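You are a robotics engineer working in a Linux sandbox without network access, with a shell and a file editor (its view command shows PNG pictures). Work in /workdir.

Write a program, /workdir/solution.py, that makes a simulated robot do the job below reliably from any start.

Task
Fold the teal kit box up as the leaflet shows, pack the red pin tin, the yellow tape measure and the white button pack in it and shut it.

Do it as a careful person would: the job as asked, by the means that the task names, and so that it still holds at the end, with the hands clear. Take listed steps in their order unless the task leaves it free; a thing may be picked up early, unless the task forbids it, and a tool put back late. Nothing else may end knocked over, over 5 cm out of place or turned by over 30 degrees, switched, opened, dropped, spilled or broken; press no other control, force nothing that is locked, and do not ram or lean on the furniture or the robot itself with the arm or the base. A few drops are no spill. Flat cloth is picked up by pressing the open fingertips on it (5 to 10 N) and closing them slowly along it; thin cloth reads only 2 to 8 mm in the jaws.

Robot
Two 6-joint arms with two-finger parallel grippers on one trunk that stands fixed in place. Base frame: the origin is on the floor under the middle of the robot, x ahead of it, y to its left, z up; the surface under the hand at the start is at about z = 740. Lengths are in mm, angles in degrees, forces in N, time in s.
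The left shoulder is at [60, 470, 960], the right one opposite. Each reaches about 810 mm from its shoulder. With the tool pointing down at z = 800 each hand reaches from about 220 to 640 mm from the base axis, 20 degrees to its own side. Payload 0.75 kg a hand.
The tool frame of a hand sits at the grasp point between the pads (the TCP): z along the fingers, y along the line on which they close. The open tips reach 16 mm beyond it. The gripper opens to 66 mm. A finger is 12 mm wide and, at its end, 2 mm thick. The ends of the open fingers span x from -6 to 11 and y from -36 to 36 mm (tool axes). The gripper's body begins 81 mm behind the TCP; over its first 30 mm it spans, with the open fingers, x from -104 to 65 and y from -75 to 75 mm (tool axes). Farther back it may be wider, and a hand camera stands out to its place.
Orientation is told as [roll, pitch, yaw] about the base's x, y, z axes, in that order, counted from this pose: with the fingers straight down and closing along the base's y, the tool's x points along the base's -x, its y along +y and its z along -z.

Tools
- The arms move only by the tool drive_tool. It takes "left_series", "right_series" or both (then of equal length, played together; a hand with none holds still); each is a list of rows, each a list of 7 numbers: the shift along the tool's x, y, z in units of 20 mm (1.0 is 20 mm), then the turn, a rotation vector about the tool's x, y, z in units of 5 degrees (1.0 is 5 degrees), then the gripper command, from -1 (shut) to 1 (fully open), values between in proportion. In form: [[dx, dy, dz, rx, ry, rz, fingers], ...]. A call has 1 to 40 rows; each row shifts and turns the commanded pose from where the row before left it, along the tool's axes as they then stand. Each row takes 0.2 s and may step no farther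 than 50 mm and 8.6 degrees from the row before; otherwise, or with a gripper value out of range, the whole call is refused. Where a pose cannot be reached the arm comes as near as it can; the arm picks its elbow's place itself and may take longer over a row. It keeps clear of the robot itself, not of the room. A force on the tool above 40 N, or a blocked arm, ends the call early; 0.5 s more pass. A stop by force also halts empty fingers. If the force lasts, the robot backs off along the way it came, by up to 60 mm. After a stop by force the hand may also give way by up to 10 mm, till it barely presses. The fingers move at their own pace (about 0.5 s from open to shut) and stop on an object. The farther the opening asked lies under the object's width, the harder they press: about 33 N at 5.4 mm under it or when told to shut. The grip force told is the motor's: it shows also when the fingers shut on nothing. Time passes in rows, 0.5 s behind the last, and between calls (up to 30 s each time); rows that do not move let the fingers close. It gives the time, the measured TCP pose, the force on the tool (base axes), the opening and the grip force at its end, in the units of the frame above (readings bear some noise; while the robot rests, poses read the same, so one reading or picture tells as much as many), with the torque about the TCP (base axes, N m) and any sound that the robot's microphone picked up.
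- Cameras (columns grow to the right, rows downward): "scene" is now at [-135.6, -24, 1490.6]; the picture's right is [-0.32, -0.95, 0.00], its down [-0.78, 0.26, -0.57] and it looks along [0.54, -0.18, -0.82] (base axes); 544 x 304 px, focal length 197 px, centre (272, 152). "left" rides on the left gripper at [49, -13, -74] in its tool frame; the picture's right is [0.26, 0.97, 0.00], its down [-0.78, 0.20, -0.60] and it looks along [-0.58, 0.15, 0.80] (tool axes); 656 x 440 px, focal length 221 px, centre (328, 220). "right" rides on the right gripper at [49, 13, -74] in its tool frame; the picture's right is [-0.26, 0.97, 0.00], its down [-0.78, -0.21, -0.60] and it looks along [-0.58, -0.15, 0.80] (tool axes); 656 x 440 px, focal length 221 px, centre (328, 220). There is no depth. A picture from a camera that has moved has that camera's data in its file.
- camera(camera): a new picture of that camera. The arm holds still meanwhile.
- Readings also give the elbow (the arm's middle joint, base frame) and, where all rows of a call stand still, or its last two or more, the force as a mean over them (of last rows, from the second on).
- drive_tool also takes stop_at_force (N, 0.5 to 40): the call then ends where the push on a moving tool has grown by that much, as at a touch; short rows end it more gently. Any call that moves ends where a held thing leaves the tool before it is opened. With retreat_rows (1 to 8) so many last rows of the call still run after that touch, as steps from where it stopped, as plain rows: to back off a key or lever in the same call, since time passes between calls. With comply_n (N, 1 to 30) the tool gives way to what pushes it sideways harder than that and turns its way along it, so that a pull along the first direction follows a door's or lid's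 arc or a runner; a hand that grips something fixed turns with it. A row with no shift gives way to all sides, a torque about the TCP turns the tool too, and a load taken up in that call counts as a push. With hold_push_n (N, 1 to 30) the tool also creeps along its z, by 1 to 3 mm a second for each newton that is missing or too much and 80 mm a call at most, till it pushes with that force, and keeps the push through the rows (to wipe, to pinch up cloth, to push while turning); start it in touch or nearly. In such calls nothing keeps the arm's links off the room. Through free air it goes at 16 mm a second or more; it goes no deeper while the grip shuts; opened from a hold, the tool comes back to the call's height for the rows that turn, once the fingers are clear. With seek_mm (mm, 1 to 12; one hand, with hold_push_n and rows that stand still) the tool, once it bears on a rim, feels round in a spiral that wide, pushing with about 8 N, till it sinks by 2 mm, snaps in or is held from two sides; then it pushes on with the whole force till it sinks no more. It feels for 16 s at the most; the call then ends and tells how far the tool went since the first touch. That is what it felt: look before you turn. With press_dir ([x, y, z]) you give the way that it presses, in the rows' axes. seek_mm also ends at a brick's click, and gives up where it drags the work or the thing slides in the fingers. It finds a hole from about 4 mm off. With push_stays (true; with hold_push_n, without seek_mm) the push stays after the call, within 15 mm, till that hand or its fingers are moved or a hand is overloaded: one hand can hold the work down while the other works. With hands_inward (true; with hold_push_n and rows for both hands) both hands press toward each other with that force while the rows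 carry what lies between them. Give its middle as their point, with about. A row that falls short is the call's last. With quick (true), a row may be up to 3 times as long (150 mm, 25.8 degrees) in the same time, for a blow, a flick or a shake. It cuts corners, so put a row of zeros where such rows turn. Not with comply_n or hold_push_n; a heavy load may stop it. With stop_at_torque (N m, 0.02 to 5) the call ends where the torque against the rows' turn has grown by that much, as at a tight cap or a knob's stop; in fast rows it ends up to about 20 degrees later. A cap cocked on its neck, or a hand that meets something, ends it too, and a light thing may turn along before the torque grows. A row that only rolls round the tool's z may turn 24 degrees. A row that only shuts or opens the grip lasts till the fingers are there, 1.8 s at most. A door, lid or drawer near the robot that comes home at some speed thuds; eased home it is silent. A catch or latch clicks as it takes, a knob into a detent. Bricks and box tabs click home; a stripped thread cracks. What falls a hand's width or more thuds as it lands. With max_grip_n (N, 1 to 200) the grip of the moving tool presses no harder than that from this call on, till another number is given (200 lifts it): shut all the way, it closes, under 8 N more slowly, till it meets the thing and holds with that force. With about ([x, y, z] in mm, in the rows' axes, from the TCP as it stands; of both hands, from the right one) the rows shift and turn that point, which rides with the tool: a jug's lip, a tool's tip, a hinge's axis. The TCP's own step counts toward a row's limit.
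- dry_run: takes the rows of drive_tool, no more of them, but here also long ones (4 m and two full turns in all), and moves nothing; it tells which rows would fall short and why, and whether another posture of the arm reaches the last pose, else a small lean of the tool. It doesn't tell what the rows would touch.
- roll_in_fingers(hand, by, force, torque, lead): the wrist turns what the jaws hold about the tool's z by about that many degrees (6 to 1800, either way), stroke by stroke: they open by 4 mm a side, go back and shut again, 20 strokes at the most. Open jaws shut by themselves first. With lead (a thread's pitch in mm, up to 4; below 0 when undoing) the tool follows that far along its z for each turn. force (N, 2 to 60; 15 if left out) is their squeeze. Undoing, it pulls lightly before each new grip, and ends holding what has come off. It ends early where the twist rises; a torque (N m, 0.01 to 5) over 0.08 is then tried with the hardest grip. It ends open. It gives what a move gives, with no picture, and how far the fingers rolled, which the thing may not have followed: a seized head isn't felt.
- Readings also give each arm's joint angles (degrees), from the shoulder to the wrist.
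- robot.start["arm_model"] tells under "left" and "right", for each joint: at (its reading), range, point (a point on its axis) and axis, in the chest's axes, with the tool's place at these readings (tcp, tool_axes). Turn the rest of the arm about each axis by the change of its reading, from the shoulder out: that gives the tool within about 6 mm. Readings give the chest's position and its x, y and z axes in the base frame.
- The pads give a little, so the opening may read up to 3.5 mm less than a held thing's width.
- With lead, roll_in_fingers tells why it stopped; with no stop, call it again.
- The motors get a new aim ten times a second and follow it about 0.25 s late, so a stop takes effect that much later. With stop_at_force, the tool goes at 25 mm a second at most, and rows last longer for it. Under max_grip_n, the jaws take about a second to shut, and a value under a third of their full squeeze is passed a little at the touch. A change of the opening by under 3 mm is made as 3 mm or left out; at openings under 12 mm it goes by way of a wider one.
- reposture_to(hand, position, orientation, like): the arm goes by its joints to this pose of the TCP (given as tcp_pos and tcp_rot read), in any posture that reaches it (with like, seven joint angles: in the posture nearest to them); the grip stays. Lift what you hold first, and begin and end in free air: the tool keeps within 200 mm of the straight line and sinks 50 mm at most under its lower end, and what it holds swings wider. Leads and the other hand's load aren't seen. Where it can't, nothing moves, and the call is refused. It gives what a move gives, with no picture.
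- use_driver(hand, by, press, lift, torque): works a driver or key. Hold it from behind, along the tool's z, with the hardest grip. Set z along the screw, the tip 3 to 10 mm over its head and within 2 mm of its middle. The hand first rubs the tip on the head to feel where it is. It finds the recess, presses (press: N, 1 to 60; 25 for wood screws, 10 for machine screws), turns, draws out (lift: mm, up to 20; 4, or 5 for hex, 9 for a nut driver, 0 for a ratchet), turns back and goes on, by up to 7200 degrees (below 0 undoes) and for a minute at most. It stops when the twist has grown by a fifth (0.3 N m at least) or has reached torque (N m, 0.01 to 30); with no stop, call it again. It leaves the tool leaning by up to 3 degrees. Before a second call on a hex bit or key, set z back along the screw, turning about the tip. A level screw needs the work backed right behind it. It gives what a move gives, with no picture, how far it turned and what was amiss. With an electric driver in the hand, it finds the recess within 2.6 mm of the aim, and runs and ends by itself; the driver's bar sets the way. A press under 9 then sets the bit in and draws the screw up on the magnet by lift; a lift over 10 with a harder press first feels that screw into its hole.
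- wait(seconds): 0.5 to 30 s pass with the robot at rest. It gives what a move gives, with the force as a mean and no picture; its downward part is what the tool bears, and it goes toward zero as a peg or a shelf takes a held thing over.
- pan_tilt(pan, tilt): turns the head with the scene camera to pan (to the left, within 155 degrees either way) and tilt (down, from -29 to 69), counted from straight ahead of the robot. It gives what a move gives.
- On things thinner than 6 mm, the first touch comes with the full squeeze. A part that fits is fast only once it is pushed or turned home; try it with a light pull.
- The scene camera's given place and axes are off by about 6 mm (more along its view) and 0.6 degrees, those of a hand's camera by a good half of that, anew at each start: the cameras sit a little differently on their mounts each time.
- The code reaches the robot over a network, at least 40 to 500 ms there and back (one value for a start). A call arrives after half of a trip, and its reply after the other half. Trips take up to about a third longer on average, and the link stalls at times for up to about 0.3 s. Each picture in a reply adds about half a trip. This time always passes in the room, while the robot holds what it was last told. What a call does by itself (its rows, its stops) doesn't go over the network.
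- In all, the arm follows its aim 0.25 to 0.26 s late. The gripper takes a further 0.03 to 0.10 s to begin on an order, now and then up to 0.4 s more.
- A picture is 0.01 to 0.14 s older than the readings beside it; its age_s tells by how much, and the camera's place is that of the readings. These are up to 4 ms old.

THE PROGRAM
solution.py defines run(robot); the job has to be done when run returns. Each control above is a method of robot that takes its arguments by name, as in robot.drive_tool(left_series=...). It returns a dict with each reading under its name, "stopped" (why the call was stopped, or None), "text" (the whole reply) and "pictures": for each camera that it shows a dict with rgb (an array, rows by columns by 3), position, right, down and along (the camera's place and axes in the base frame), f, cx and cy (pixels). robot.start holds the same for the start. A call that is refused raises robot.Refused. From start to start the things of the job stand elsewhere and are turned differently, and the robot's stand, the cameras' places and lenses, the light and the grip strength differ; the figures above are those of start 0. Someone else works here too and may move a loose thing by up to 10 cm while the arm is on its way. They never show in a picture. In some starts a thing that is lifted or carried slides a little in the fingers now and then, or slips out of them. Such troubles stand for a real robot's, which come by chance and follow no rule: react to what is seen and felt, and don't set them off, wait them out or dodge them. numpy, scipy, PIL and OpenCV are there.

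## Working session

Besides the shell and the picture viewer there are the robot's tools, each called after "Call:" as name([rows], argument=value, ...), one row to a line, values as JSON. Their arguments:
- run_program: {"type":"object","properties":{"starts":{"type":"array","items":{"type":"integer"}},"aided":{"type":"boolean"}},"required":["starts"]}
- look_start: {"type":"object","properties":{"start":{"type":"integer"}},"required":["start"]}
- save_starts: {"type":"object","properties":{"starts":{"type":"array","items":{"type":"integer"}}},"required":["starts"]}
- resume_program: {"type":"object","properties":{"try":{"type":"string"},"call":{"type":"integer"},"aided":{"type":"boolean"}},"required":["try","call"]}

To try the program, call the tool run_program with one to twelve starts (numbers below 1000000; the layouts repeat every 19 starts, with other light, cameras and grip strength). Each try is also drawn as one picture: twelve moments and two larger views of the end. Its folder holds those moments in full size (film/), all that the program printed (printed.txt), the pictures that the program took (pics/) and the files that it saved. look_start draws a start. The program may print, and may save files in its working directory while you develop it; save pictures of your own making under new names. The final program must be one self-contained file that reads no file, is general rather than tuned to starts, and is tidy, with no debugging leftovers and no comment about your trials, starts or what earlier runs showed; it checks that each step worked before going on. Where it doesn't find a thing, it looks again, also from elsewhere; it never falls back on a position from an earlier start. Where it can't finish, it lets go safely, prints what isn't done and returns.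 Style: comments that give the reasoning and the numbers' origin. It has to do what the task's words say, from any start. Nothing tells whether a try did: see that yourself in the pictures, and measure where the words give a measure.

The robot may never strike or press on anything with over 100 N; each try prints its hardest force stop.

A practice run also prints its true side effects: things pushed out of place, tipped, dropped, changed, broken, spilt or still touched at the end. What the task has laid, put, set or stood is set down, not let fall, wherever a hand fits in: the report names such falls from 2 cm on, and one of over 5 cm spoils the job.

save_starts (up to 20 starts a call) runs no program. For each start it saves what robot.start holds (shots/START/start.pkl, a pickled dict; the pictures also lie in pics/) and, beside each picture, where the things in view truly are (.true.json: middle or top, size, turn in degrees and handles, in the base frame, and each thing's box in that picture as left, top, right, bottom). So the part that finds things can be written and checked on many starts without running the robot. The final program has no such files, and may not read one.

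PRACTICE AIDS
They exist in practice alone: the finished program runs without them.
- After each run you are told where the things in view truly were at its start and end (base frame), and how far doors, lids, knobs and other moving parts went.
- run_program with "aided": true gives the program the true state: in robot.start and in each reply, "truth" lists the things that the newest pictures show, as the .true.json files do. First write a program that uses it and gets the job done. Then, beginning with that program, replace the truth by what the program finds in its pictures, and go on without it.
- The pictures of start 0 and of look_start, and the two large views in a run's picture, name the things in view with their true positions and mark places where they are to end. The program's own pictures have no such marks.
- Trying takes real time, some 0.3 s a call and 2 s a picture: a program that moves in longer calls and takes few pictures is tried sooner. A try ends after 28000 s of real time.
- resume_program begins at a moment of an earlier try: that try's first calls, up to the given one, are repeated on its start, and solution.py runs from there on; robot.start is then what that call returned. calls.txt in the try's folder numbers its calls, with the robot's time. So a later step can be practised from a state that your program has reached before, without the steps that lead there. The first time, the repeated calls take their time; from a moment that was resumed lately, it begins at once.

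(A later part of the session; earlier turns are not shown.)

```bash
cd /workdir/dev; cat src/a_core.py src/c_motion.py
```

```text
import re

import cv2
import numpy as np
from scipy.ndimage import map_coordinates
from scipy.optimize import least_squares
from scipy.spatial.transform import Rotation

X, Y, Z = np.eye(3)
HANDS = ('left', 'right')
TABLE = 740.0


class Failed(Exception):
    """A step did not work, even when tried again."""


def vec(*values):
    return np.array(values, float)


def unit(v):
    return np.asarray(v, float) / np.linalg.norm(v)


def rot(axis, degrees):
    """The matrix of a turn about a unit axis; for an array of angles, a stack of them."""
    x, y, z = axis
    angle = np.radians(degrees)[..., None, None]
    cross = np.array([[0, -z, y], [z, 0, -x], [-y, x, 0]])
    return np.eye(3) + np.sin(angle) * cross + (1 - np.cos(angle)) * (cross @ cross)


def sin(degrees):
    return np.sin(np.radians(degrees))


def cos(degrees):
    return np.cos(np.radians(degrees))


def angle_of(y, x):
    return np.degrees(np.arctan2(y, x))


def length(v):
    return np.linalg.norm(v, axis=-1)


def turn_by(rotvec):
    return Rotation.from_rotvec(np.radians(rotvec)).as_matrix()


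def turn_of(R):
    return np.degrees(Rotation.from_matrix(R).as_rotvec())


def wrap(degrees):
    return (degrees + 180.0) % 360.0 - 180.0


# ---------------------------------------------------------------------------------------------
# The arms. Link lengths and joint ranges are those of robot.start["arm_model"].
# ---------------------------------------------------------------------------------------------
UPPER_ARM = vec(59.55, 0, 300)
FOREARM = 300.0
WRIST_TO_TCP = 199.8
# The elbow is kept 9 degrees short of the stretched arm, which it makes at 11, and the wrist 8 degrees
# short of straight, where its two rolls would whirl round.
JOINT_RANGE = np.array([[-175, 175], [-104, 70], [20, 178], [-175, 175], [8, 126], [-175, 175]], float)
FLANGE = np.array([[0, 0, 1], [0, 1, 0], [-1, 0, 0]], float)
FINGERS_DOWN = np.diag([-1.0, 1.0, -1.0])
# The middle of the fingers' ends in the tool frame. All poses of the plan are poses of this point.
TIP = vec(4.3, 0, 16.3)
SIDE = {'left': 1, 'right': -1}


def shoulder(hand):
    return vec(60, 470 * SIDE[hand], 960)


def chain(hand, q):
    """The TCP's place and axes, and a point and the axis of each joint, at the joint angles q."""
    s, p = SIDE[hand], shoulder(hand)
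    R = rot(Z, -s * q[..., 0]) @ rot(Y, q[..., 1])
    joints = [(p, -s * Z), (p, R[..., 1])]
    p, R = p + R @ UPPER_ARM, R @ rot(Y, q[..., 2] - 90)
    joints.append((p, R[..., 1]))
    p, R = p + FOREARM * R[..., 0], R @ rot(X, -s * q[..., 3])
    joints += [(p, -s * R[..., 0]), (p, R[..., 1])]
    R = R @ rot(Y, q[..., 4]) @ rot(X, -s * q[..., 5])
    joints.append((p, -s * R[..., 0]))
    return p + WRIST_TO_TCP * R[..., 0], R @ FLANGE, joints


def joint_angles(hand, p, R):
    """The joint angles, elbow up and wrist bent forward, that put the TCP at a pose. For a pose that
    is too far the arm comes out stretched, which lies beyond the elbow's range."""
    s = SIDE[hand]
    w = p - WRIST_TO_TCP * R[..., 2] - shoulder(hand)
    a, b = length(UPPER_ARM), FOREARM
    d = np.clip(length(w), 20, a + b - 1e-6)
    heading, rise = angle_of(w[..., 1], w[..., 0]), angle_of(w[..., 2], length(w[..., :2]))
    upper = rise + np.degrees(np.arccos((a * a + d * d - b * b) / (2 * a * d)))
    fore = rise - np.degrees(np.arccos((b * b + d * d - a * a) / (2 * b * d)))
    lift = 90 - upper - angle_of(UPPER_ARM[0], UPPER_ARM[2])
    M = rot(Y, fore) @ rot(Z, -heading) @ R @ FLANGE.T
    roll, spin = angle_of(M[..., 1, 0], -M[..., 2, 0]), angle_of(M[..., 0, 1], M[..., 0, 2])
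    bend = angle_of(length(M[..., 0, 1:]), M[..., 0, 0])
    return np.stack([-s * heading, lift, 90 - fore - lift, -s * roll, bend, -s * spin], axis=-1)


def read_pose(reply, hand):
    R = Rotation.from_euler('xyz', reply[hand + '_tcp_rot'], degrees=True).as_matrix() @ FINGERS_DOWN
    return np.array(reply[hand + '_tcp_pos'], float), R


class Calibration:
    """What lies between an arm's readings and its true pose: the zeros of its six joints (degrees),
    a shift of its foot (mm), and the shift and turn of the camera on its mount."""
    SPREAD = np.r_[[2.5] * 6, [5.0] * 3, [3.0] * 3, [0.3] * 3]

    def __init__(self, hand, values=None):
        self.hand = hand
        self.values = np.zeros(15) if values is None else values

    def tip(self, q):
        p, R, _ = chain(self.hand, q + self.values[:6])
        return p + self.values[6:9] + R @ TIP, R

    def joints(self, p, R):
        return joint_angles(self.hand, p - R @ TIP - self.values[6:9], R) - self.values[:6]

    def mount(self):
        """The camera's place and its axes (right, down, along) in the tool frame, as the task gives them."""
        s = SIDE[self.hand]
        along = unit(vec(-0.575, 0.1525 * s, 0.8038))
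        right = unit(np.cross(along, Z) * -1)
        axes = np.column_stack([-right, np.cross(along, -right), along])
        return vec(49, -13 * s, -73.8) + self.values[9:12], turn_by(self.values[12:]) @ axes

    def camera(self, q):
        p, R = self.tip(q)
        place, axes = self.mount()
        return p + R @ (place - TIP), R @ axes


# ---------------------------------------------------------------------------------------------
# The box. Its frame has u across the blank, v from the front wall toward the lid, and its origin
# on the table under the middle of the floor. The outlines are measured on the flat blank (mm).
# ---------------------------------------------------------------------------------------------
CARD = 2.9
HALF_WIDTH, HALF_DEPTH, WALL = 89.0, 76.6, 51.0
EAR_CREASE, EAR_END = 73.3, 132.5
TOP_CREASE, INNER_CREASE, INNER_END = -127.7, -134.4, -182.7
LID_CREASE, TUCK_CREASE, TUCK_END = 127.6, 271.3, 315.4
WING_CREASE, WING_END = 84.5, 127.7


class Panel:
    """A stiff piece of the blank. It turns about a crease that runs through a point, and lies on
    the outward side of it; a positive angle lifts it off the table."""

    def __init__(self, name, parent, crease, outward, outline):
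        self.name, self.parent = name, parent
        self.crease, self.outward = vec(*crease, CARD / 2), vec(*outward, 0)
        self.axis = np.cross(self.outward, Z)
        outline = np.array(outline, float)
        area = np.sum(outline[:, 0] * np.roll(outline[:, 1], -1) - outline[:, 1] * np.roll(outline[:, 0], -1))
        self.outline = outline if area > 0 else outline[::-1]


def make_panels():
    def both(half):
        return half + [(-u, v) for u, v in half[::-1]]

    panels = [
        Panel('floor', None, (0, 0), (0, 0), both([(89.8, -HALF_DEPTH), (89.8, HALF_DEPTH)])),
        Panel('front', 'floor', (0, -HALF_DEPTH), (0, -1), both([(89.8, TOP_CREASE), (89.8, -HALF_DEPTH)])),
        Panel('top', 'front', (0, TOP_CREASE), (0, -1), both([(89.8, INNER_CREASE), (89.8, TOP_CREASE)])),
        Panel('inner', 'top', (0, INNER_CREASE), (0, -1), both([(83.2, INNER_END), (86.1, INNER_CREASE)])),
        Panel('back', 'floor', (0, HALF_DEPTH), (0, 1), both([(89.8, HALF_DEPTH), (89.8, LID_CREASE)])),
        Panel('lid', 'back', (0, LID_CREASE), (0, 1), both([(85, LID_CREASE), (85, TUCK_CREASE)])),
        Panel('tuck', 'lid', (0, TUCK_CREASE), (0, 1), both([(80.3, TUCK_CREASE), (68.2, TUCK_END)]))]
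    for name, s in (('far', 1), ('near', -1)):
        panels.append(Panel(name, 'floor', (s * HALF_WIDTH, 0), (s, 0), [
            (s * u, v) for u, v in [(HALF_WIDTH, -74), (140, -74), (140, 74), (HALF_WIDTH, 74)]]))
        for end, t in (('front', -1), ('back', 1)):
            panels.append(Panel(f'{name} {end} ear', name, (0, t * EAR_CREASE), (0, t), [
                (s * u, t * v) for u, v in [(91.7, EAR_CREASE), (138.1, EAR_CREASE), (138.1, 112.7),
                                            (128.1, EAR_END), (91.7, EAR_END)]]))
        panels.append(Panel(f'{name} wing', 'lid', (s * WING_CREASE, 0), (s, 0), [
            (s * u, v) for u, v in [(WING_CREASE, 135.2), (96.8, 138.9), (108.8, 150), (118.1, 164.4),
                                    (WING_END, 181.5), (WING_END, 248.8), (WING_CREASE, 265.9)]]))
    return {panel.name: panel for panel in panels}


PANELS = make_panels()


class Box:
    """Where the box lies (x, y, yaw) and how far each crease is folded (degrees), by name."""

    def __init__(self, state):
        self.state = {**{name: 0.0 for name in PANELS if name != 'floor'}, **state}
        self.R = rot(Z, self.state['yaw'])
        self.origin = vec(self.state['x'], self.state['y'], TABLE)
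        self._frames = {'floor': (self.origin, self.R)}

    def __getitem__(self, name):
        return self.state[name]

    def but(self, changes=(), **more):
        return Box({**self.state, **dict(changes), **more})

    @property
    def placing(self):
        return vec(self['x'], self['y'], self['yaw'])

    def placed(self, placing):
        return self.but(zip(('x', 'y', 'yaw'), placing))

    def frame(self, name):
        """The shift and turn that take a point of the flat blank to its place on this panel."""
        if name not in self._frames:
            panel = PANELS[name]
            p, R = self.frame(panel.parent)
            turned = R @ rot(panel.axis, self.state[name])
            self._frames[name] = (p + (R - turned) @ panel.crease, turned)
        return self._frames[name]

    def at(self, u, v, height=0.0, panel='floor'):
        p, R = self.frame(panel)
        return p + R @ vec(u, v, height)

    def inward(self, panel):
        """The direction in which a push on a panel's outer face folds it."""
        return self.frame(panel)[1][:, 2]

    def local(self, point):
        return (point - self.origin) @ self.R


# ---------------------------------------------------------------------------------------------
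# Moving. Plans are made for the true fingertips; the calibration turns them into joint angles,
# and the command leads those by each joint's sag and friction.
# ---------------------------------------------------------------------------------------------
FULL_OPENING = 66.0
# Motor torque for each degree that a joint is held off its command (N m).
JOINT_STIFFNESS = vec(1.2, 3.9, 3.3, 0.3, 1.8, 0.3)


class Pose:
    """Where the fingertips are to be: their middle, the tool's axes, their opening (mm), and the
    force (N) and moment (N mm) with which they are to bear on what they touch there."""

    def __init__(self, p, R, opening, push=(0, 0, 0), twist=(0, 0, 0)):
        self.p, self.R, self.opening = np.array(p, float), R, opening
        self.push, self.twist = np.array(push, float), np.array(twist, float)

    def but(self, **changes):
        return Pose(**{**vars(self), **changes})

    def shifted(self, by):
        return self.but(p=self.p + by)

    def free(self, above=0.0):
        return self.but(p=self.p + above * Z, push=0 * Z, twist=0 * Z)

    def placed(self, placing):
        """From the frame of a box to that of the room; for an array of placings, a stack of poses."""
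        R = rot(Z, placing[..., 2])
        return Pose(R @ self.p + placing * [1, 1, 0], R @ self.R, self.opening, R @ self.push, R @ self.twist)

    def finger(self, direction):
        """The tip of the finger that lies toward a direction."""
        return self.p + self.R[:, 1] * np.sign(self.R[:, 1] @ direction) * self.opening / 2

    def steps_to(self, other, step):
        """How many rows lead to another pose, at step mm a row (a degree counts as 4 mm)."""
        turn = length(turn_of(other.R @ self.R.T))
        return int(np.ceil(max(length(other.p - self.p), 4 * turn, abs(other.opening - self.opening) / 2,
                               length(other.push - self.push), 1e-6) / step))

    def toward(self, other, share):
        between = {key: value + (vars(other)[key] - value) * share for key, value in vars(self).items()}
        return Pose(**{**between, 'R': turn_by(turn_of(other.R @ self.R.T) * share) @ self.R})


def aim(heading, elevation, spin=0.0):
    """Tool axes for fingers that point toward a heading and so many degrees below the level. With no
    spin they close level and the hand camera is underneath; with 90 they close in an upright plane."""
    return rot(Z, heading) @ rot(Y, elevation - 90) @ rot(Z, spin) @ FINGERS_DOWN


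def inside_range(q):
    """By how many degrees the joint that is nearest to an end of its range stays short of it."""
    return np.minimum(q - JOINT_RANGE[:, 0], JOINT_RANGE[:, 1] - q).min(-1)


class Arm:
    def __init__(self, hand, reply):
        self.hand, self.cal = hand, Calibration(hand)
        # For each joint: its steady lag and its lag by friction (degrees), and how sure these are.
        self.lag = np.column_stack([np.zeros(6), [0.3, 0.65, 0.55, 0.1, 0.15, 0.4]])
        self.doubt = np.tile(np.diag([0.5, 0.2]) ** 2, (6, 1, 1))
        self.read(reply)
        self.restart(reply)

    def read(self, reply):
        self.q = joint_angles(self.hand, *read_pose(reply, self.hand))
        self.opening = reply[self.hand + '_opening']
        self.force = np.array(reply[self.hand + '_contact_force'])

    def restart(self, reply):
        """At the start and after a stop, the robot takes the measured pose as its command."""
        self.command = read_pose(reply, self.hand)
        self.goal, self.sense, self.ahead = self.pose, np.zeros(6), np.zeros(3)
        self.doubt[:, 0, 0] += 0.3 ** 2

    @property
    def pose(self):
        return Pose(*self.cal.tip(self.q), self.opening)

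    def joints(self, pose):
        return self.cal.joints(pose.p, pose.R)

    def reaches(self, pose):
        return inside_range(self.joints(pose)) > 1

    def swing(self, start, end):
        """Poses from one to another, on the way that turns each joint evenly."""
        first, last = self.joints(start), self.joints(end)
        count = max(start.steps_to(end, 30), int(np.abs(last - first).max() / 7) + 1)
        return [Pose(*self.cal.tip(first + (last - first) * t), start.opening + (end.opening - start.opening) * t)
                for t in np.linspace(0, 1, count + 1)]

    def give(self, q, pose):
        """How far the joints yield to the load on the fingertips."""
        p, R, joints = chain(self.hand, q)
        moments = [np.sum(axis * (np.cross(p + R @ TIP - point, pose.push) + pose.twist), -1) for point, axis in joints]
        return np.stack(moments, -1) / 1000 / JOINT_STIFFNESS

    def rows(self, path, quick=False):
        """The rows of drive_tool for a list of poses. Keeps track of the command that they leave."""
        rows, last = [], self.q
        for pose in path:
            q = self.joints(pose)
            if inside_range(q) < -8.5:
                raise Failed(f'the {self.hand} arm does not reach {np.round(pose.p)}')
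            self.sense = np.clip(self.sense + (q - last) / 0.08, -1, 1)
            p, R, _ = chain(self.hand, q + self.lag[:, 0] + self.lag[:, 1] * self.sense + self.give(q, pose))
            shift, turn = (p - self.command[0]) @ self.command[1], turn_of(self.command[1].T @ R)
            # A row may be 50 mm and 8.6 degrees long, a quick one thrice that; the next row makes up for the rest.
            share = min(1, (3 if quick else 1) / max(length(shift) / 49, length(turn) / 8.4, 0.1))
            self.command = (self.command[0] + self.command[1] @ shift * share, self.command[1] @ turn_by(turn * share))
            grip = np.clip(2 * pose.opening / FULL_OPENING - 1, -1, 1)
            rows.append([float(v) for v in (*(shift * share / 20), *(turn * share / 5), grip)])
            self.doubt[:, 0, 0] += 0.04 ** 2 * length(shift) / 10
            self.goal, last = pose, q
        return rows

    def learn(self, before):
        """After a move through free air, a Kalman filter takes the miss of each joint into its lags."""
        behind = joint_angles(self.hand, *self.command) - self.q
        # With the wrist nearly straight, its two rolls cannot be told apart.
        for j in range(6) if self.q[4] > 20 else (0, 1, 2):
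            seen = vec(1, self.sense[j])
            surprise = behind[j] - seen @ self.lag[j]
            slid = (self.q[j] - before[j]) * self.sense[j] > 0.05
            if abs(self.sense[j]) == 1 and (slid or surprise * self.sense[j] > 0):
                gain = self.doubt[j] @ seen / (seen @ self.doubt[j] @ seen + 0.1 ** 2)
                self.lag[j] += gain * surprise
                self.lag[j, 1] = np.clip(self.lag[j, 1], 0, 1.3)
                self.doubt[j] += np.diag([0.04, 0.015]) ** 2 - np.outer(gain, seen @ self.doubt[j])


class Body:
    """The robot: both arms and the cameras."""

    def __init__(self, robot):
        self.robot, self.reply = robot, robot.start
        self.arms = {hand: Arm(hand, robot.start) for hand in HANDS}
        self.scene_error = np.zeros(6)
        self.heard, self.looked = '', False

    def play(self, paths, free=False, **options):
        """Runs a list of poses, one for each row, on one or both hands. Tells whether it ran to its end."""
        count, first = max(map(len, paths.values())), 0
        paths = {hand: path + path[-1:] * (count - len(path)) for hand, path in paths.items()}
        while first < count:
            before = {hand: self.arms[hand].q for hand in paths}
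            series = {hand + '_series': self.arms[hand].rows(path[first:first + 40], 'quick' in options)
                      for hand, path in paths.items()}
            self.reply = self.robot.drive_tool(**series, **options)
            text = self.reply['text']
            self.heard, self.looked = self.heard + text, False
            for arm in self.arms.values():
                arm.read(self.reply)
            if self.reply['stopped'] or 'approached as far as' in text:
                for hand in paths:
                    self.arms[hand].restart(self.reply)
                # A flap that slides off a finger counts as a lost load; that is no reason to stop.
                lost = re.search(r'stopped in row (\d+).*left the tool', text)
                if not lost or free:
                    return False
                first += max(int(lost.group(1)) - 2, 1)
                continue
            for hand in paths if free else ():
                self.arms[hand].learn(before[hand])
            first += 40
        return True

    def path(self, hand, poses, step):
        path, last = [], self.arms[hand].goal
        for pose in poses:
            count = last.steps_to(pose, step)
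            path += [last.toward(pose, (i + 1) / count) for i in range(count)]
            last = pose
        return path

    def move(self, hand, *poses, step=4.0, **options):
        """Takes a hand through poses at step mm a row, where it may touch things."""
        return self.play({hand: self.path(hand, poses, step)}, **options)

    def follow(self, hand, poses, every=1, limit=(14, 10), step=6.0, **options):
        """Takes a hand through poses under load. The arm is soft, so after every few poses its command is
        set further ahead by a share of what it lacks, up to a limit (mm; sideways, and up or down)."""
        arm = self.arms[hand]
        for first in range(0, len(poses), every):
            some = poses[first:first + every]
            if not self.move(hand, *[pose.shifted(arm.ahead) for pose in some], step=step, **options):
                return False
            ahead = arm.ahead + 0.65 * (some[-1].p - arm.pose.p)
            arm.ahead = vec(*ahead[:2] * min(1, limit[0] / max(length(ahead[:2]), 1e-6)), np.clip(ahead[2], -limit[1], limit[1]))
        return True

    def fly(self, hand, *poses, step=20.0, within=None):
        """Takes a hand through poses in free air, and then closes in on the last to within so many mm."""
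        arm, path = self.arms[hand], self.path(hand, poses, step)
        arm.ahead = np.zeros(3)
        done = self.play({hand: path + path[-1:]}, free=True)
        for _ in range(4):
            if not done or within is None or length(arm.pose.p - poses[-1].p) < within:
                break
            done = self.play({hand: [poses[-1]] * 2}, free=True)
        return done

    def look(self, name):
        picture, self.looked = self.robot.camera(camera=name)['pictures'][name], True
        if name not in HANDS:
            return View(name, picture)
        return View(name, picture, self.arms[name].q, self.arms[name].opening)

    def camera(self, view):
        return self.arms[view.name].cal.camera(view.q) if view.name in HANDS else moved(view.given, self.scene_error)
```

```bash
cd /workdir/dev; cat src/d_room.py src/e_place.py
```

```text
# ---------------------------------------------------------------------------------------------
# Keeping clear. The hand is a few blocks in the tool frame, as (x, |y|, distance behind the tips).
# ---------------------------------------------------------------------------------------------
HAND_BLOCKS = np.array([[[-30, -1, 97], [31, 75, 141]],      # the rail of the fingers
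                        [[28, -1, 81], [61, 34, 108]],       # the hand camera
                        [[-108, -1, 111], [-28, 23, 158]],   # the housing opposite to it
                        [[-36, -1, 141], [32, 34, 240]]],    # the wrist
                       float)
BLOCK_POINTS = np.array([(x, y, -back) for low, high in HAND_BLOCKS for x in (low[0], high[0])
                         for y in (-high[1], high[1]) for back in (low[2], high[2])])
# The robot stops a hand that, by its own readings, comes nearer to its deck than this x, below this height.
DECK_EDGE, DECK_TOP = 177.0, 885.0
# A margin (mm) that is good enough; more counts for nothing.
AMPLE = 12.0


def block_gap(points, low, high):
    """The least distance of some points from a block; below 0 if one is inside."""
    beyond = np.maximum(low - points, points - high)
    return (length(np.maximum(beyond, 0)) + np.minimum(beyond.max(-1), 0)).min(-1, initial=np.inf)


def hand_gap(pose, points):
    """How far the nearest of some points is from a hand. A finger is a wedge 51 mm long."""
    local = (points - pose.p) @ pose.R * [1, 1, -1]
    local[:, 1] = np.abs(local[:, 1])
    k = np.clip(local[:, 2:], 0, 51)
    finger = (vec(-4.7, pose.opening / 2, 0) + k * [-0.37, 0.1, 0],
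              vec(4.7, pose.opening / 2 + 2.3, 97) + k * [0.41, 0.42, 0])
    return min(block_gap(local, low, high) for low, high in (finger, *HAND_BLOCKS))


def hand_points(pose):
    """The corners of a hand's blocks, and then points on the backs of its fingers."""
    fingers = [(x, s * (pose.opening / 2 + 2.3 + 0.42 * k), -k) for s in (1, -1)
               for x, k in ((-24, 51), (26, 51), (0, 24), (0, 0))]
    return pose.p[..., None, :] + np.vstack([BLOCK_POINTS, fingers]) @ np.swapaxes(pose.R, -1, -2)


def hands_gap(a, b):
    """The margin between two hands; the robot itself keeps them some 15 mm apart."""
    def outline(pose):
        corners = hand_points(pose)
        blocks = corners[:len(BLOCK_POINTS)].reshape(-1, 8, 1, 3)
        return np.vstack([corners, ((blocks + blocks.transpose(0, 2, 1, 3)) / 2).reshape(-1, 3)])
    return min(hand_gap(a, outline(b)), hand_gap(b, outline(a))) - 18


def box_points(box, without=()):
    """Points along the edges of the box's panels."""
    frames = [(box.frame(name), EDGES[name][0]) for name in PANELS if name not in without]
    return np.vstack([p + points @ R.T for (p, R), points in frames])


def raised(box, without=()):
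    points = box_points(box, without)
    return points[points[:, 2] > TABLE + 8]


def clearance(poses, points):
    """The least gap that some poses of a hand leave to some points and, but for the fingers, to the table."""
    return min(min(hand_gap(pose, points), hand_points(pose)[:len(BLOCK_POINTS), 2].min() - TABLE + 5) for pose in poses)


def touching(point, R, push, toward=-Z):
    """The pose in which the shut fingertips bear on a point, with the corner that lies toward a direction."""
    return Pose(point - R[:, 0] * np.clip(8 * toward @ R[:, 0], -1, 1) * 4.7, R, 0, push)


def facing(hand, point):
    """The heading from a hand's shoulder to a point."""
    return angle_of(*(point - shoulder(hand))[1::-1])


def other(hand):
    return HANDS[hand == 'left']


class Leaflet:
    """It stands on a foot line 420 mm long, is 265 mm high and leans back by 30 degrees."""

    def __init__(self, foot, yaw):
        self.foot, self.R = vec(foot[0], foot[1], TABLE), rot(Z, yaw)

    def gap(self, points, beside=0.0):
        local = (points - self.foot) @ self.R
        local[..., 0] = local[..., 0] * cos(30) - local[..., 2] * sin(30)
        return block_gap(local, vec(0, -210 - beside, -50), vec(400, 210 + beside, 265 + beside)) - 4


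class Board:
    """The notions board, 100 by 270 mm, taken as high as the things on it."""

    def __init__(self, centre, yaw):
        self.centre, self.R = vec(centre[0], centre[1], TABLE), rot(Z, yaw)

    def gap(self, points):
        return block_gap((points - self.centre) @ self.R, vec(-50, -135, -50), vec(50, 135, 31))


class Room:
    """The robot among the things on the table: what leaves room, and how a hand gets somewhere."""
    PARK = {'left': Pose((330, 520, 1000), aim(-30, 80), FULL_OPENING),
            'right': Pose((330, -330, 980), aim(50, 75), FULL_OPENING)}

    def __init__(self, body):
        self.body, self.arms = body, body.arms
        self.box = self.leaflet = self.board = None

    def margin(self, hand, pose, fingers_clear=True):
        """The least margin (mm) that a pose, or each of a stack, leaves to the joints' limits and the furnishings."""
        arm = self.arms[hand]
        q = arm.joints(pose)
        # A joint's degree counts as 3 mm; 4 degrees stay in hand for sag and pressing.
        reach = 3 * (inside_range(q) - 4)
        p, R, joints = chain(hand, q + arm.lag[:, 0] + arm.give(q, pose))
        corners = hand_points(pose)
        both = np.concatenate([corners + 10 * X, hand_points(pose.but(p=p + R @ TIP, R=R))], -2)
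        deck = np.maximum(both[..., 0] - DECK_EDGE, both[..., 2] - DECK_TOP).min(-1)
        elbow, wrist = joints[2][0][..., None, :], joints[3][0][..., None, :]
        forearm = wrist + (elbow - wrist) * np.linspace(0, 0.6, 4)[:, None]
        # Only the hand's corners are tested, so the leaflet is taken a little wider and higher than it is.
        return np.min([reach, deck, self.leaflet.gap(corners, 20), self.leaflet.gap(forearm) - 45,
                       self.board.gap(corners[..., :None if fingers_clear else len(BLOCK_POINTS), :])], axis=0)

    def lying_margin(self, box, placings):
        """The margin that the box itself leaves to the leaflet and the board, at each of some placings."""
        flat = box.placed(0 * Z)
        points = np.vstack([flat.at(*corner, 0, name) for name, panel in PANELS.items()
                            for corner in np.vstack([panel.outline, (panel.outline + np.roll(panel.outline, 1, 0)) / 2])])
        points = points[length(points[:, :2] / [88, 120]) > 1]
        points = points @ np.swapaxes(rot(Z, placings[..., 2]), -1, -2) + (placings * [1, 1, 0])[..., None, :]
        return np.minimum(self.leaflet.gap(points, 5), self.board.gap(points) - 4)

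    def route(self, hand, pose):
        """Poses that lead up, over and down to a pose, by the lowest way that is clear."""
        arm, points, neighbour = self.arms[hand], raised(self.box), self.arms[other(hand)].goal
        start, best = arm.goal.free(), None

        def margin(at):
            gap = hands_gap(at, neighbour) if length(at.p - neighbour.p) < 520 else np.inf
            return min(self.margin(hand, at), hand_gap(at, points), gap, hand_points(at)[:, 2].min() - TABLE)

        enough = min(15, margin(start), margin(pose)) - 2
        for height in (0, 820, 870, 930, 1010, 1080):
            ends = [end.shifted(max(height - end.p[2], 0) * Z) for end in (start, pose)]
            if height and not all(map(arm.reaches, ends)):
                continue
            over = arm.swing(*ends)
            worst = min(map(margin, over + [start.toward(ends[0], 0.5), pose.toward(ends[1], 0.5)]))
            if best is None or worst > best[0]:
                best = (worst, over + [pose])
            if worst >= enough:
                break
        return best[1] if best[0] > min(enough, 0) - 6 else None

    def go(self, hand, pose, within=None):
        """Takes a hand to a pose through free air; the other hand is parked if it bars the way."""
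        for _ in range(3):
            route = self.route(hand, pose)
            if route is None and pose is not self.PARK[hand]:
                self.park(other(hand))
                route = self.route(hand, pose)
            if route is None:
                raise Failed(f'there is no clear way for the {hand} hand')
            if self.body.fly(hand, *route, step=32, within=within):
                return
            self.body.move(hand, self.arms[hand].pose.free(25), step=8)
        raise Failed(f'the {hand} hand was stopped on its way')

    def park(self, hand):
        if length(self.arms[hand].goal.p - self.PARK[hand].p) > 5:
            self.go(hand, self.PARK[hand])

    def press(self, hand, pose):
        """Comes down on a pose from above and takes up its push."""
        self.go(hand, pose.free(10), within=2)
        self.body.move(hand, pose.free(), pose, step=4)

    def let_go(self, hand, rise=25.0):
        """Takes the push off where the hand stands, so that the springy arm does not drag the box."""
        arm = self.arms[hand]
        here = arm.pose.but(opening=arm.goal.opening)
        self.body.move(hand, here.but(push=arm.goal.push / 2), here, here.free(rise), step=6)


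# ---------------------------------------------------------------------------------------------
# Placing the box. The strip between the deck and the leaflet is hardly wider than the blank, so
# before a step the box is slid, if need be, to a place that leaves room for it and for the next.
# ---------------------------------------------------------------------------------------------
# Fingers hold on card about twice as well as card holds on the table (0.8 against 0.4).
TABLE_FRICTION, SLIDING_PRESS = 0.4, 9.0
PLACINGS = np.stack(np.meshgrid(np.arange(264, 470, 6.0), np.arange(-40, 381, 20.0), np.arange(-35, 26, 5.0)), -1).reshape(-1, 3)


class Way:
    """One way of doing a step: its settings, each hand's key poses in the frame of the box (the first is
    where it hovers and looks), and the gap that these leave to the box and between the hands.
    A step is given as a function that yields its ways for a box, the best liked first."""

    def __init__(self, settings, poses, gap):
        self.settings, self.poses, self.gap = settings, poses, gap
        if len(poses) == 2:
            self.gap = min(gap, *(hands_gap(a, b) for a in poses['left'][1:] for b in poses['right'][1:]))


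def handles(hand):
    """The step of pressing on the box to slide it: the left hand on the flat lid, the right on the flat front or the floor."""
    def step(box):
        if hand == 'left':
            places = (200, 150, 245) if box['back'] < 4 else ()
        else:
            places = ((-105, -162) if box['front'] + box['top'] + box['inner'] < 5 else ()) + (-20, 25)
        points = raised(box)
        for elevation in (80, 64, 48):
            for v in places:
                for u in (0, 45, -45):
                    for heading in (-75, -30) if hand == 'left' else (70,):
                        pose = touching(box.at(u, v, CARD), aim(heading, elevation), -SLIDING_PRESS * Z)
                        yield Way(pose, {hand: [pose]}, clearance([pose], points))
    return step


class Placer(Room):
    def rate(self, step, placings):
        """For each placing of the box, the best margin among a step's ways, and the way that has it."""
        best, chosen = np.full(len(placings), -25.0), np.full(len(placings), None)
        for way in step(self.box.placed(0 * Z)):
            margin = np.full(len(placings), min(way.gap, AMPLE))
            for hand, poses in way.poses.items():
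                for pose in poses[::-1]:
                    rivals = margin > best + 1
                    if rivals.any():
                        margin[rivals] = np.minimum(margin[rivals], self.margin(hand, pose.placed(placings[rivals])))
            better = margin > best + 1
            best[better], chosen[better] = margin[better], way
            if np.all(best >= AMPLE - 1):
                break
        return best, chosen

    def choose(self, step):
        margins, ways = self.rate(step, self.box.placing[None])
        return margins[0], ways[0]

    def best_handle(self, hand, placings):
        """The way for a hand to press on the box that has the best margin at the worst of some placings."""
        best = (-np.inf, None)
        for way in handles(hand)(self.box.placed(0 * Z)):
            margin = min(way.gap, self.margin(hand, way.settings.placed(placings)).min())
            if margin > best[0] + 1:
                best = (margin, way.settings)
            if margin > 8:
                break
        return best

    def slide_path(self, end):
        """Placings that lead from the box's to another, past the leaflet and the board: margin and list."""
        start = self.box.placing
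        near = min(start[0], end[0])
        best, allowed = (-np.inf, None), min(*self.lying_margin(self.box, np.array([start, end])), 5) - 2
        for via in (start, vec(near, end[1], start[2]), vec(near, start[1], end[2]), vec(near, *np.maximum(start, end)[1:])):
            path = [start]
            for corner in (via, end):
                count = int(np.ceil(length((corner - path[-1]) * [1, 1, 4]) / 6))
                path += list(np.linspace(path[-1], corner, count + 1)[1:])
            margin = self.lying_margin(self.box, np.array(path)).min() - allowed
            if margin > best[0]:
                best = (margin, np.array(path))
            if margin >= 0:
                break
        return best

    def best_placing(self, step, later):
        """Where the box should go for a step, with an eye to some later steps."""
        # The table ends 375 mm before the leaflet.
        placings = PLACINGS[PLACINGS[:, 0] >= min(self.box['x'], self.leaflet.foot[0] - 260)]
        lying = self.lying_margin(self.box, placings)
        placings, lying = placings[lying > 0], lying[lying > 0]
        margin = np.minimum(self.rate(step, placings)[0], lying)
        placings, margin = placings[margin > -12], margin[margin > -12]
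        for hand in HANDS:
            margin = np.minimum(margin, self.rate(handles(hand), placings)[0] + 6)
        good = margin > margin.max(initial=-12) - 6
        placings, worth = placings[good], margin[good]
        # A mm of margin is worth 25 mm of sliding, and a slide that is saved about 150 mm.
        worth -= length((placings - self.box.placing) * [1, 1, 3]) / 25
        share = np.ones(len(placings))
        for following in later:
            share = np.minimum(share, np.clip((self.rate(following, placings)[0] + 2) / 10, 0, 1))
            worth += 6 * share
        best = (-np.inf, None)
        for i in np.argsort(-worth)[:60]:
            if worth[i] <= best[0]:
                break
            ends = np.array([self.box.placing, placings[i]])
            lack = min(0, self.slide_path(placings[i])[0], *(self.best_handle(hand, ends)[0] for hand in HANDS))
            if worth[i] + 3 * lack > best[0] and lack > -8:
                best = (worth[i] + 3 * lack, placings[i])
        return best[1]

    def slide(self, placing):
        """Both hands press on the box and take it to a placing."""
        body, arms, placings = self.body, self.arms, self.slide_path(placing)[1]
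        paths = {hand: list(map(self.best_handle(hand, placings)[1].placed, placings)) for hand in HANDS}
        for hand, path in paths.items():
            self.go(hand, path[0].free(70))
        self.observe(*HANDS)
        if length(self.box.placing - placings[0]) > 6:
            return
        for hand, path in paths.items():
            body.fly(hand, path[0].free(10), within=2)
        body.play({hand: body.path(hand, [path[0].free(), path[0]], 3) for hand, path in paths.items()})
        body.play({hand: [b.but(push=b.push + (b.p - a.p) / max(length(b.p - a.p), 2) * TABLE_FRICTION * SLIDING_PRESS)
                          for a, b in zip(path, path[1:])] for hand, path in paths.items()})
        # The arms are soft, so they are led on by what they still lack.
        for _ in range(3):
            lack = {hand: (paths[hand][-1].p - arms[hand].pose.p) * [1, 1, 0] for hand in HANDS}
            if max(map(length, lack.values())) < 2.5:
                break
            body.play({hand: body.path(hand, [arms[hand].goal.shifted(lack[hand])], 3) for hand in HANDS})
        ends = {hand: paths[hand][-1].but(p=arms[hand].pose.p) for hand in HANDS}
        body.play({hand: body.path(hand, [end, end.free(), end.free(15)], 5) + body.path(hand, [end.free(70)], 20)[-3:]
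                   for hand, end in ends.items()})
        self.box = self.box.placed(placing)
        self.observe(*HANDS)

    def get_ready(self, step, later=()):
        """Makes room for a step, takes the hands to where they hover for it, and looks at the box from
        there, since it may have been moved meanwhile. Gives the settings of the best way to do the step."""
        slides = 0
        for _ in range(10):
            margin, way = self.choose(step)
            if margin < -2 * slides and slides < 5:
                placing, slides = self.best_placing(step, later), slides + 1
                if placing is not None and length(placing - self.box.placing) > 4:
                    self.slide(placing)
                continue
            if margin < -10:
                break
            hovers = {hand: poses[0].placed(self.box.placing) for hand, poses in way.poses.items()}
            away = [hand for hand, pose in hovers.items() if self.arms[hand].goal.steps_to(pose, 45) > 1]
            if not away and self.body.looked:
                return way.settings
            for hand in HANDS:
                if hand not in hovers or hand in away and len(hovers) == 2 and hands_gap(self.arms[hand].goal, hovers[other(hand)]) < 10:
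                    self.park(hand)
            for hand in away:
                self.go(hand, hovers[hand])
            self.observe(*hovers)
        raise Failed('there is no room on the table for the next step')
```

```bash
cd /workdir/dev; cat src/f_stroke.py src/g_tray.py src/j_job.py
```

```text
# ---------------------------------------------------------------------------------------------
# Folding a flap with one hand. One fingertip pins the card just inside the crease, the other takes
# the flap's edge, and the hand leans over about the first; so the blank is not pushed about.
# ---------------------------------------------------------------------------------------------
# A crease that was bent to an angle springs back to SET_SHARE of what lay beyond SET_FROM degrees.
SET_SHARE, SET_FROM = 0.6, 14.0
# A crease's spring (N mm for each degree and each mm of its length).
CREASE_STIFFNESS = 0.047
# At a greater lean the rail of the fingers would come down on the card.
MOST_LEAN = 50.0
# Where along its crease a flap may be taken, and the heading of a hand that closes across it.
GRIPS = {'far': ((0, 55, -55), -90), 'near': ((0, 55, -55), -90), 'far wing': ((-205, -240), -90),
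         'near wing': ((205, 240), -90), 'tuck': ((0, 40, -40), 0)}


def set_after(bend):
    return SET_SHARE * (bend - SET_FROM)


def crease_moment(name, now, bend):
    """What it takes (N mm) to bend a crease that rests at one angle to another."""
    panel = PANELS[name]
    return CREASE_STIFFNESS * np.ptp(panel.outline @ panel.axis[:2]) * max(bend - max(now, set_after(bend)), 0)


class Stroke:
    """One stroke on a flap, at a place along its crease."""

    def __init__(self, box, name, along):
        panel = PANELS[name]
        self.name, self.set = name, max(box[name], 0.0)
        self.span = np.max((panel.outline - panel.crease[:2]) @ panel.outward[:2])
        self.outward, self.axis = box.R @ panel.outward, box.R @ panel.axis
        self.crease = box.at(*(panel.crease + along * panel.axis)[:2], CARD)
        self.upright = aim(box['yaw'] + GRIPS[name][1], 90)
        # The outer tip has to come down beyond the flap's edge, which is less sure when it is raised.
        beyond = self.span * cos(self.set) + 4 + 4 * sin(self.set)
        # A flap that lies flat is held by friction alone; then the inner tip is safest in the crease.
        self.flat = self.set < 17
        self.inset = 4 if self.flat else min(FULL_OPENING - beyond, 42)
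        self.opening = min(self.inset + beyond + 1, FULL_OPENING)
        self.lean = np.interp(self.inset, [26, 42], [MOST_LEAN, 42])
        self.caught = self.span * sin(self.set)
        self.start = self.pose(-np.degrees(CARD / self.opening), self.opening, 0)
        self.hover = self.start.but(opening=FULL_OPENING).free(80)

    def pose(self, lean, opening, press, bend=0.0):
        turn = rot(self.axis, lean)
        half = turn @ self.outward * opening / 2
        return Pose(self.crease - self.inset * self.outward + half, turn @ self.upright, opening, -press * Z,
                    np.cross(half, press * Z) + self.axis * crease_moment(self.name, self.set, bend))

    def opening_for(self, lean, bend):
        """The opening at which the outer finger holds the flap at an angle, by its face or else by its tip."""
        crease = vec(self.inset * cos(lean) - CARD / 2 * sin(lean), -self.inset * sin(lean) - CARD / 2 * cos(lean))
        along = vec(cos(bend - lean), sin(bend - lean))
        root = crease + CARD / 2 * vec(along[1], -along[0])
        edge = root + self.span * along
        tip = root + along * min(self.span, -root[1] / max(along[1], 0.01))
        return max(edge[0] - 0.1 * edge[1], tip[0])

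    def holding(self, lean, bend, press):
        return self.pose(lean, self.opening_for(lean, bend), press, bend)

    def carried(self, lean):
        """The flap's angle at a lean, while its edge sticks to the finger where it was caught."""
        sine = (self.caught + self.inset * sin(lean)) / self.span
        return max(self.set, lean + min(np.degrees(np.arcsin(min(sine, 1))), 60))


def strokes_on(name):
    """The step of folding a flap: the strokes that it takes from here on, at any place along the crease."""
    def step(box):
        points = raised(box, [part for part, panel in PANELS.items() if name in (part, panel.parent)])
        for hand in HANDS if name in ('far', 'near') else ('left',):
            for along in GRIPS[name][0]:
                now, last = Stroke(box, name, along), Stroke(box.but({name: max(box[name], 70)}), name, along)
                poses = [now.hover, now.pose(-3 * now.flat, now.opening, 20),
                         now.holding(now.lean, now.carried(now.lean), 16), last.holding(last.lean, 140, 14)]
                yield Way((hand, along), {hand: poses}, clearance(poses[:3], points))
    return step


class Folder(Placer):
    def stroke(self, name, hand, along, bend, squeeze):
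        body, stroke = self.body, Stroke(self.box, name, along)
        lean, reached, leans = stroke.lean, stroke.carried(stroke.lean), np.linspace(0, stroke.lean, 11)
        body.fly(hand, stroke.start.free(stroke.caught + 12), within=1.2)
        if stroke.caught > 10:
            body.fly(hand, stroke.start.free(10), step=10, within=1.5)
        easing = []
        if stroke.flat:
            # The jaws shut on the rim with 10 N, enough for friction to lift it as the hand leans.
            body.move(hand, stroke.start, stroke.pose(-3, stroke.opening, 20), step=3)
            path = [stroke.holding(-2.5, stroke.set, 20)] * 6 + [stroke.holding(a, stroke.carried(a), 20 - a / 8) for a in leans]
            body.play({hand: [pose.but(opening=30) for pose in path]}, max_grip_n=10)
        else:
            body.move(hand, stroke.start, stroke.pose(0, stroke.opening, 16), step=3)
            path = [stroke.holding(a, stroke.carried(a), 16 - a / 25) for a in leans]
            body.move(hand, *[pose.but(opening=pose.opening + 1) for pose in path], step=12, max_grip_n=18)
            # Only a flap that stands steeply against the finger slides on it; a flatter one would jam.
            if stroke.set > 33:
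                folding = [stroke.holding(lean, a, 14) for a in np.arange(bend, min(reached, bend - 1), -6)[::-1]]
                body.play({hand: body.path(hand, folding, 10) + folding[-1:] * 3}, max_grip_n=squeeze)
                easing = [stroke.pose(lean, stroke.opening_for(lean, reached), 5)]
        wide = np.minimum(stroke.opening_for(lean, reached) + vec(6, 14), FULL_OPENING)
        body.move(hand, *easing, stroke.pose(lean - 22, wide[0], 6), stroke.pose(lean - 32, wide[1], 0),
                  stroke.pose(8, stroke.opening, 0).free(8), step=10)
        body.fly(hand, stroke.hover)
        self.box = self.box.but({name: max(stroke.set, min(set_after(bend if easing else reached), 85))})
        self.observe(hand)

    def fold(self, name, wanted, enough, bend, squeeze, later):
        """Strokes a flap till it rests at the wanted angle; a lesser one is enough once it gains no more."""
        gain = np.inf
        for _ in range(12):
            before = self.box[name]
            if before >= wanted or before >= enough and gain < 2.5:
                return
            self.stroke(name, *self.get_ready(strokes_on(name), later), bend, squeeze)
            gain = self.box[name] - before
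        if self.box[name] < enough:
            raise Failed(f'the {name} flap does not stay folded')


# ---------------------------------------------------------------------------------------------
# The ears and the front wall: one hand holds the floor down while the other folds.
# ---------------------------------------------------------------------------------------------
EARS = ('far back ear', 'near back ear', 'far front ear', 'near front ear')
# An ear that was bent so far rests at about 77 degrees, and the wall pushes it the rest of the way.
EAR_BEND = 143.0


def holding(box, hand, v, elevation, push, spin=0):
    """A hand that comes along the blank from its own side and presses on the middle line of the floor."""
    return touching(box.at(0, v, CARD), aim(box['yaw'] - 90 * SIDE[hand], elevation, spin), box.R @ push)


def ear_hands(name):
    """The hand that pushes an ear, and the one that holds the floor."""
    return HANDS if 'back' in name else HANDS[::-1]


def ear_poses(box, name, angles, elevation):
    """The open hand straddles an ear's end, and the tip of its outer finger takes the ear round. It pushes
    low down and far out: a push at the rim would fold the side, on which the ear hangs, instead."""
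    panel, lever, poses = PANELS[name], 47.0, []
    s, t = np.sign(panel.outline[0])
    for angle in angles:
        bent = box.but({name: angle, panel.parent: np.interp(angle, [30, 90], [box[panel.parent], 87])})
        R = aim(box['yaw'] - 90 * t + s * t * np.interp(angle, [60, 135], [0, 35]), elevation)
        finger, upper = R[:, 1] * np.sign(R[:, 1] @ box.R[:, 0] * s), R[:, 0] * np.sign(R[2, 0])
        tip = bent.at(s * np.interp(angle, [0, 60, 140], [107, 113, 102]), t * (EAR_CREASE + lever), 0, name) - 4.7 * upper
        opening = np.interp(angle, [15, 90], [40, 16])
        push = bent.inward(name) * crease_moment(name, box[name], angle) / lever - Z * np.interp(angle, [60, 100], [0, 2])
        poses.append(Pose(tip - finger * opening / 2, R, opening, push))
    return poses


def ear_step(name):
    def step(box):
        pusher, holder = ear_hands(name)
        # Planned for upright sides, also while they still lie flat.
        box = box.but({side: max(box[side], 80) for side in ('far', 'near')})
        points = raised(box, [name, PANELS[name].parent])
        for elevation in (55, 63):
            poses = ear_poses(box, name, (min(box[name], 60) - 15, 60, 100, EAR_BEND), elevation)
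            for steep in (50, 62):
                hold = holding(box, holder, 45 * SIDE[holder], steep, -17 * Z)
                yield Way((elevation, hold), {pusher: [poses[0].free(65), *poses], holder: [hold.free(70), hold]},
                          min(clearance(poses, points), clearance([hold], raised(box))) + 6)
    return step


def front_angle(box):
    return box['front'] + box['top'] + box['inner']


def catching_poses(box, spin):
    """The shut hand takes the rim of the front flap with the back of its upper finger, which stands upright
    when the hand is at 68 degrees. Up to 40 degrees the rim would jam on it, so the finger rises with it."""
    V, poses = box.R[:, 1], []
    for angle, below, elevation, push in ((0, 1.5, 68, (6, -3)), (4, 1.5, 68, (7, 0)), (10, 1.5, 68, (6.5, 1.5)),
                                          (20, 2, 68, (4.5, 1.5)), (34, 4, 68, (3, 1)), (48, 8, 65, (2.5, 0.5)),
                                          (60, 14, 60, (3, 0))):
        if angle >= front_angle(box) - 6:
            rim = box.but(front=max(angle - box['top'] - box['inner'], box['front'])).at(0, INNER_END, CARD / 2, 'inner')
            tip = rim - below * (Z - V / np.tan(np.radians(elevation + 23))) - 2.3 * V
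            poses.append(Pose(tip, aim(box['yaw'] + 90, elevation, spin), 0, box.R @ vec(0, *push)))
    return poses


def rolling_poses(box, spin, radii):
    """The upper fingertip takes the inner wall up, over and down, and so bends the three creases in turn. It
    pushes near the wall's top, so that the first of the two creases there is square before the second gives.
    The lower fingertip comes to lie against the front wall, so the two end by pinching the double wall."""
    V, poses = box.R[:, 1], []
    for front, top, inner, push in ((75, 0, 0, (3, 0.5)), (90, 0, 0, (4, 0)), (91, 14, 0, (6, -1.5)), (91, 32, 0, (5, -3)),
                                    (91, 50, 0, (4, -5)), (91, 70, 0, (2.5, -7)), (90, 90, 0, (1, -8)), (90, 90, 14, (1, -9)),
                                    (90, 90, 30, (3, -7)), (90, 90, 45, (4, -7)), (90, 90, 60, (5, -7)),
                                    (90, 90, 72, (5, -8)), (90, 90, 82, (6, -8)), (90, 90, 90, (6, -8))):
        if poses and (top < box['top'] or top == 90 and 0 < inner < box['inner']):
            continue
        front = front if poses or front_angle(box) < 66 else box['front']
        bent = box.but(front=front, top=max(top, box['top']), inner=max(inner, box['inner']))
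        R = aim(box['yaw'] + 90, np.interp(front_angle(bent), [180, 210, 240, 270], [54, 62, 77, 92]), spin)
        across, wall = R[:, 1] * np.sign(R[:, 1] @ V), bent.inward('front')
        tip = bent.at(0, TOP_CREASE - np.interp(inner, [30, 90], radii), 0, 'inner')
        tip -= across * np.interp(front_angle(bent), [120, 200], [2.3, 0])
        opening = max((tip - bent.at(0, -HALF_DEPTH, 0, 'front')) @ wall, 0) / (across @ wall) + 3 * (inner < 20)
        poses.append(Pose(tip - across * opening / 2, R, opening, box.R @ vec(0, *push)))
    return poses


def front_poses(box, spin, radii):
    """First a pose that stands off the flap, and then the whole roll."""
    catching, rolling = catching_poses(box, spin), rolling_poses(box, spin, radii)
    if catching:
        return [catching[0].free(1).shifted(-8 * box.R[:, 1]), *catching, *rolling]
    return [rolling[0].free().shifted(-10 * box.inward('inner')), *rolling]


def front_step(box):
    box = box.but({side: max(box[side], 80) for side in ('far', 'near')}).but({ear: max(box[ear], 75) for ear in EARS})
    for spin in (-90, 90):
        poses = front_poses(box, spin, (36, 40))
        keys = [poses[0].free(60), poses[0], poses[-14:][0], poses[-8], poses[-1]]
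        # The holder leans toward the front, against the push that the other hand gives.
        hold = holding(box, 'left', 43, 48, vec(0, -3, -21))
        yield Way((spin, hold), {'left': [hold.free(70), hold], 'right': keys}, clearance([hold], raised(box)) + 6)


class Tray(Folder):
    def push_ear(self, name, elevation, hold):
        body, box, (pusher, holder) = self.body, self.box, ear_hands(name)
        poses = ear_poses(box, name, np.linspace(box[name] - 15, EAR_BEND, 25), elevation)
        self.press(holder, hold.placed(box.placing))
        body.fly(pusher, poses[0], step=12, within=2)
        body.follow(pusher, poses[1:], every=4, limit=(12, 10))
        # The way back stays low, so that the finger does not lift the ear and tip the side.
        low = self.arms[pusher].goal.p[2]
        back = [pose.free(low - pose.p[2]) for pose in ear_poses(box, name, np.linspace(EAR_BEND, 50, 6), elevation)]
        body.move(pusher, *back, back[-1].free(30), step=10)
        body.fly(pusher, back[-1].free(85))
        self.let_go(holder)
        self.box = box.but({name: set_after(EAR_BEND)})
        self.observe(pusher, holder)

    def fold_ear(self, name, later):
        for _ in range(4):
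            if self.box[name] > 60:
                return
            self.push_ear(name, *self.get_ready(ear_step(name), later))
        if self.box[name] < 50:
            raise Failed(f'the {name} does not stay folded')

    def roll_front(self, spin, hold):
        body, box, arm = self.body, self.box, self.arms['right']
        poses = front_poses(box, spin, VARIANT['radii'])
        self.press('left', hold.placed(box.placing))
        body.fly('right', poses[0], step=12, within=1.5)
        body.heard = ''
        body.follow('right', poses[1:], limit=(16, 10), step=5, max_grip_n=25)
        pinch = poses[-1].but(opening=0)
        for down, squeeze in ((8, 25), (15, 25), (21, 25), (21, 200)):
            if 'click' not in body.heard:
                body.follow('right', [pinch.but(push=pinch.push * [1, 1, 0] - down * Z)], limit=(16, 3), max_grip_n=squeeze)
        loose = arm.pose.but(opening=24)
        body.move('right', loose, loose.but(opening=50), step=6)
        body.move('right', loose.but(opening=60).free(55), step=10)
        body.fly('right', loose.but(opening=FULL_OPENING).free(100))
        self.let_go('left')
        self.box = box.but(front=90, top=90, inner=90) if 'click' in body.heard else box.but(front=50, top=45, inner=45)
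        self.observe(*HANDS)

    def lock_front(self):
        for _ in range(3):
            if front_angle(self.box) > 250:
                return
            self.roll_front(*self.get_ready(front_step))
        if front_angle(self.box) < 250:
            raise Failed('the front wall does not lock')


# ---------------------------------------------------------------------------------------------
# The job.
# ---------------------------------------------------------------------------------------------
class Job(Packer):
    def survey(self):
        body = self.body
        views = [View(name, picture) for name, picture in body.robot.start['pictures'].items()]
        maps = sum(card_map(view, view.given) * (1 if view.name == 'scene' else 0.3) for view in views)
        _, box = search_blank(maps, np.arange(-60, 61, 3))
        body.fly('right', self.PARK['right'])
        views = []
        for hand, s in SIDE.items():
            x, y = box['x'], box['y'] + (60 if hand == 'left' else -30)
            for dx, dy, z, R in ((-20, 90, 900, aim(-90 * s, 90, 15 * s)), (-20, 20, 850, aim(-80 * s, 60, 90 * s)),
                                 (-40, 20, 870, aim(0, 105)), (10, 20, 850, aim(-60 * s, 55, -100 * s)),
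                                 (-10, 60, 850, aim(-90 * s, 80))):
                pose = Pose((max(x + dx, 290), y + dy * s, z), R, FULL_OPENING)
                while inside_range(self.arms[hand].joints(pose)) < 6 and abs(pose.p[1]) < 400:
                    pose = pose.shifted(vec(-5, 20 * s, 0))
                body.fly(hand, *self.arms[hand].swing(self.arms[hand].goal, pose)[1:], step=32)
                views.append(body.look(hand))
            body.fly(hand, *self.arms[hand].swing(self.arms[hand].goal, self.PARK[hand])[1:], step=32)
        views.append(body.look('scene'))
        cals, body.scene_error, self.box, misses = calibrate(views, box)
        for hand, arm in self.arms.items():
            arm.cal = cals[hand]
            arm.goal = arm.pose
        return misses

    def fold_sides(self):
        self.fold('far', 82, 76, 165, 30, [strokes_on('near')])
        self.fold('near', 82, 76, 165, 30, [ear_step(EARS[0])])

    def fold_ears(self):
        for i, name in enumerate(EARS):
            self.fold_ear(name, [*map(ear_step, EARS[i + 1:]), front_step])

    def fold_flaps(self):
        later = [strokes_on('near wing'), strokes_on('tuck')]
        self.fold('far wing', 89, 86, 165, 24, later)
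        self.fold('near wing', 89, 86, 165, 24, later[1:])
        self.fold('tuck', *VARIANT['tuck'], 24, [])

    def stand_back(self):
        self.find_things()
        steps = [back_step, *map(self.pack_step, SIZES), shut_step]
        if min(self.choose(step)[0] for step in steps) < 3:
            self.slide(self.best_placing(steps[0], steps[1:]))
        self.fold_back(steps[1:])

    def pack_all(self):
        self.park('left')
        for name in SIZES:
            self.pack(name, [])
```

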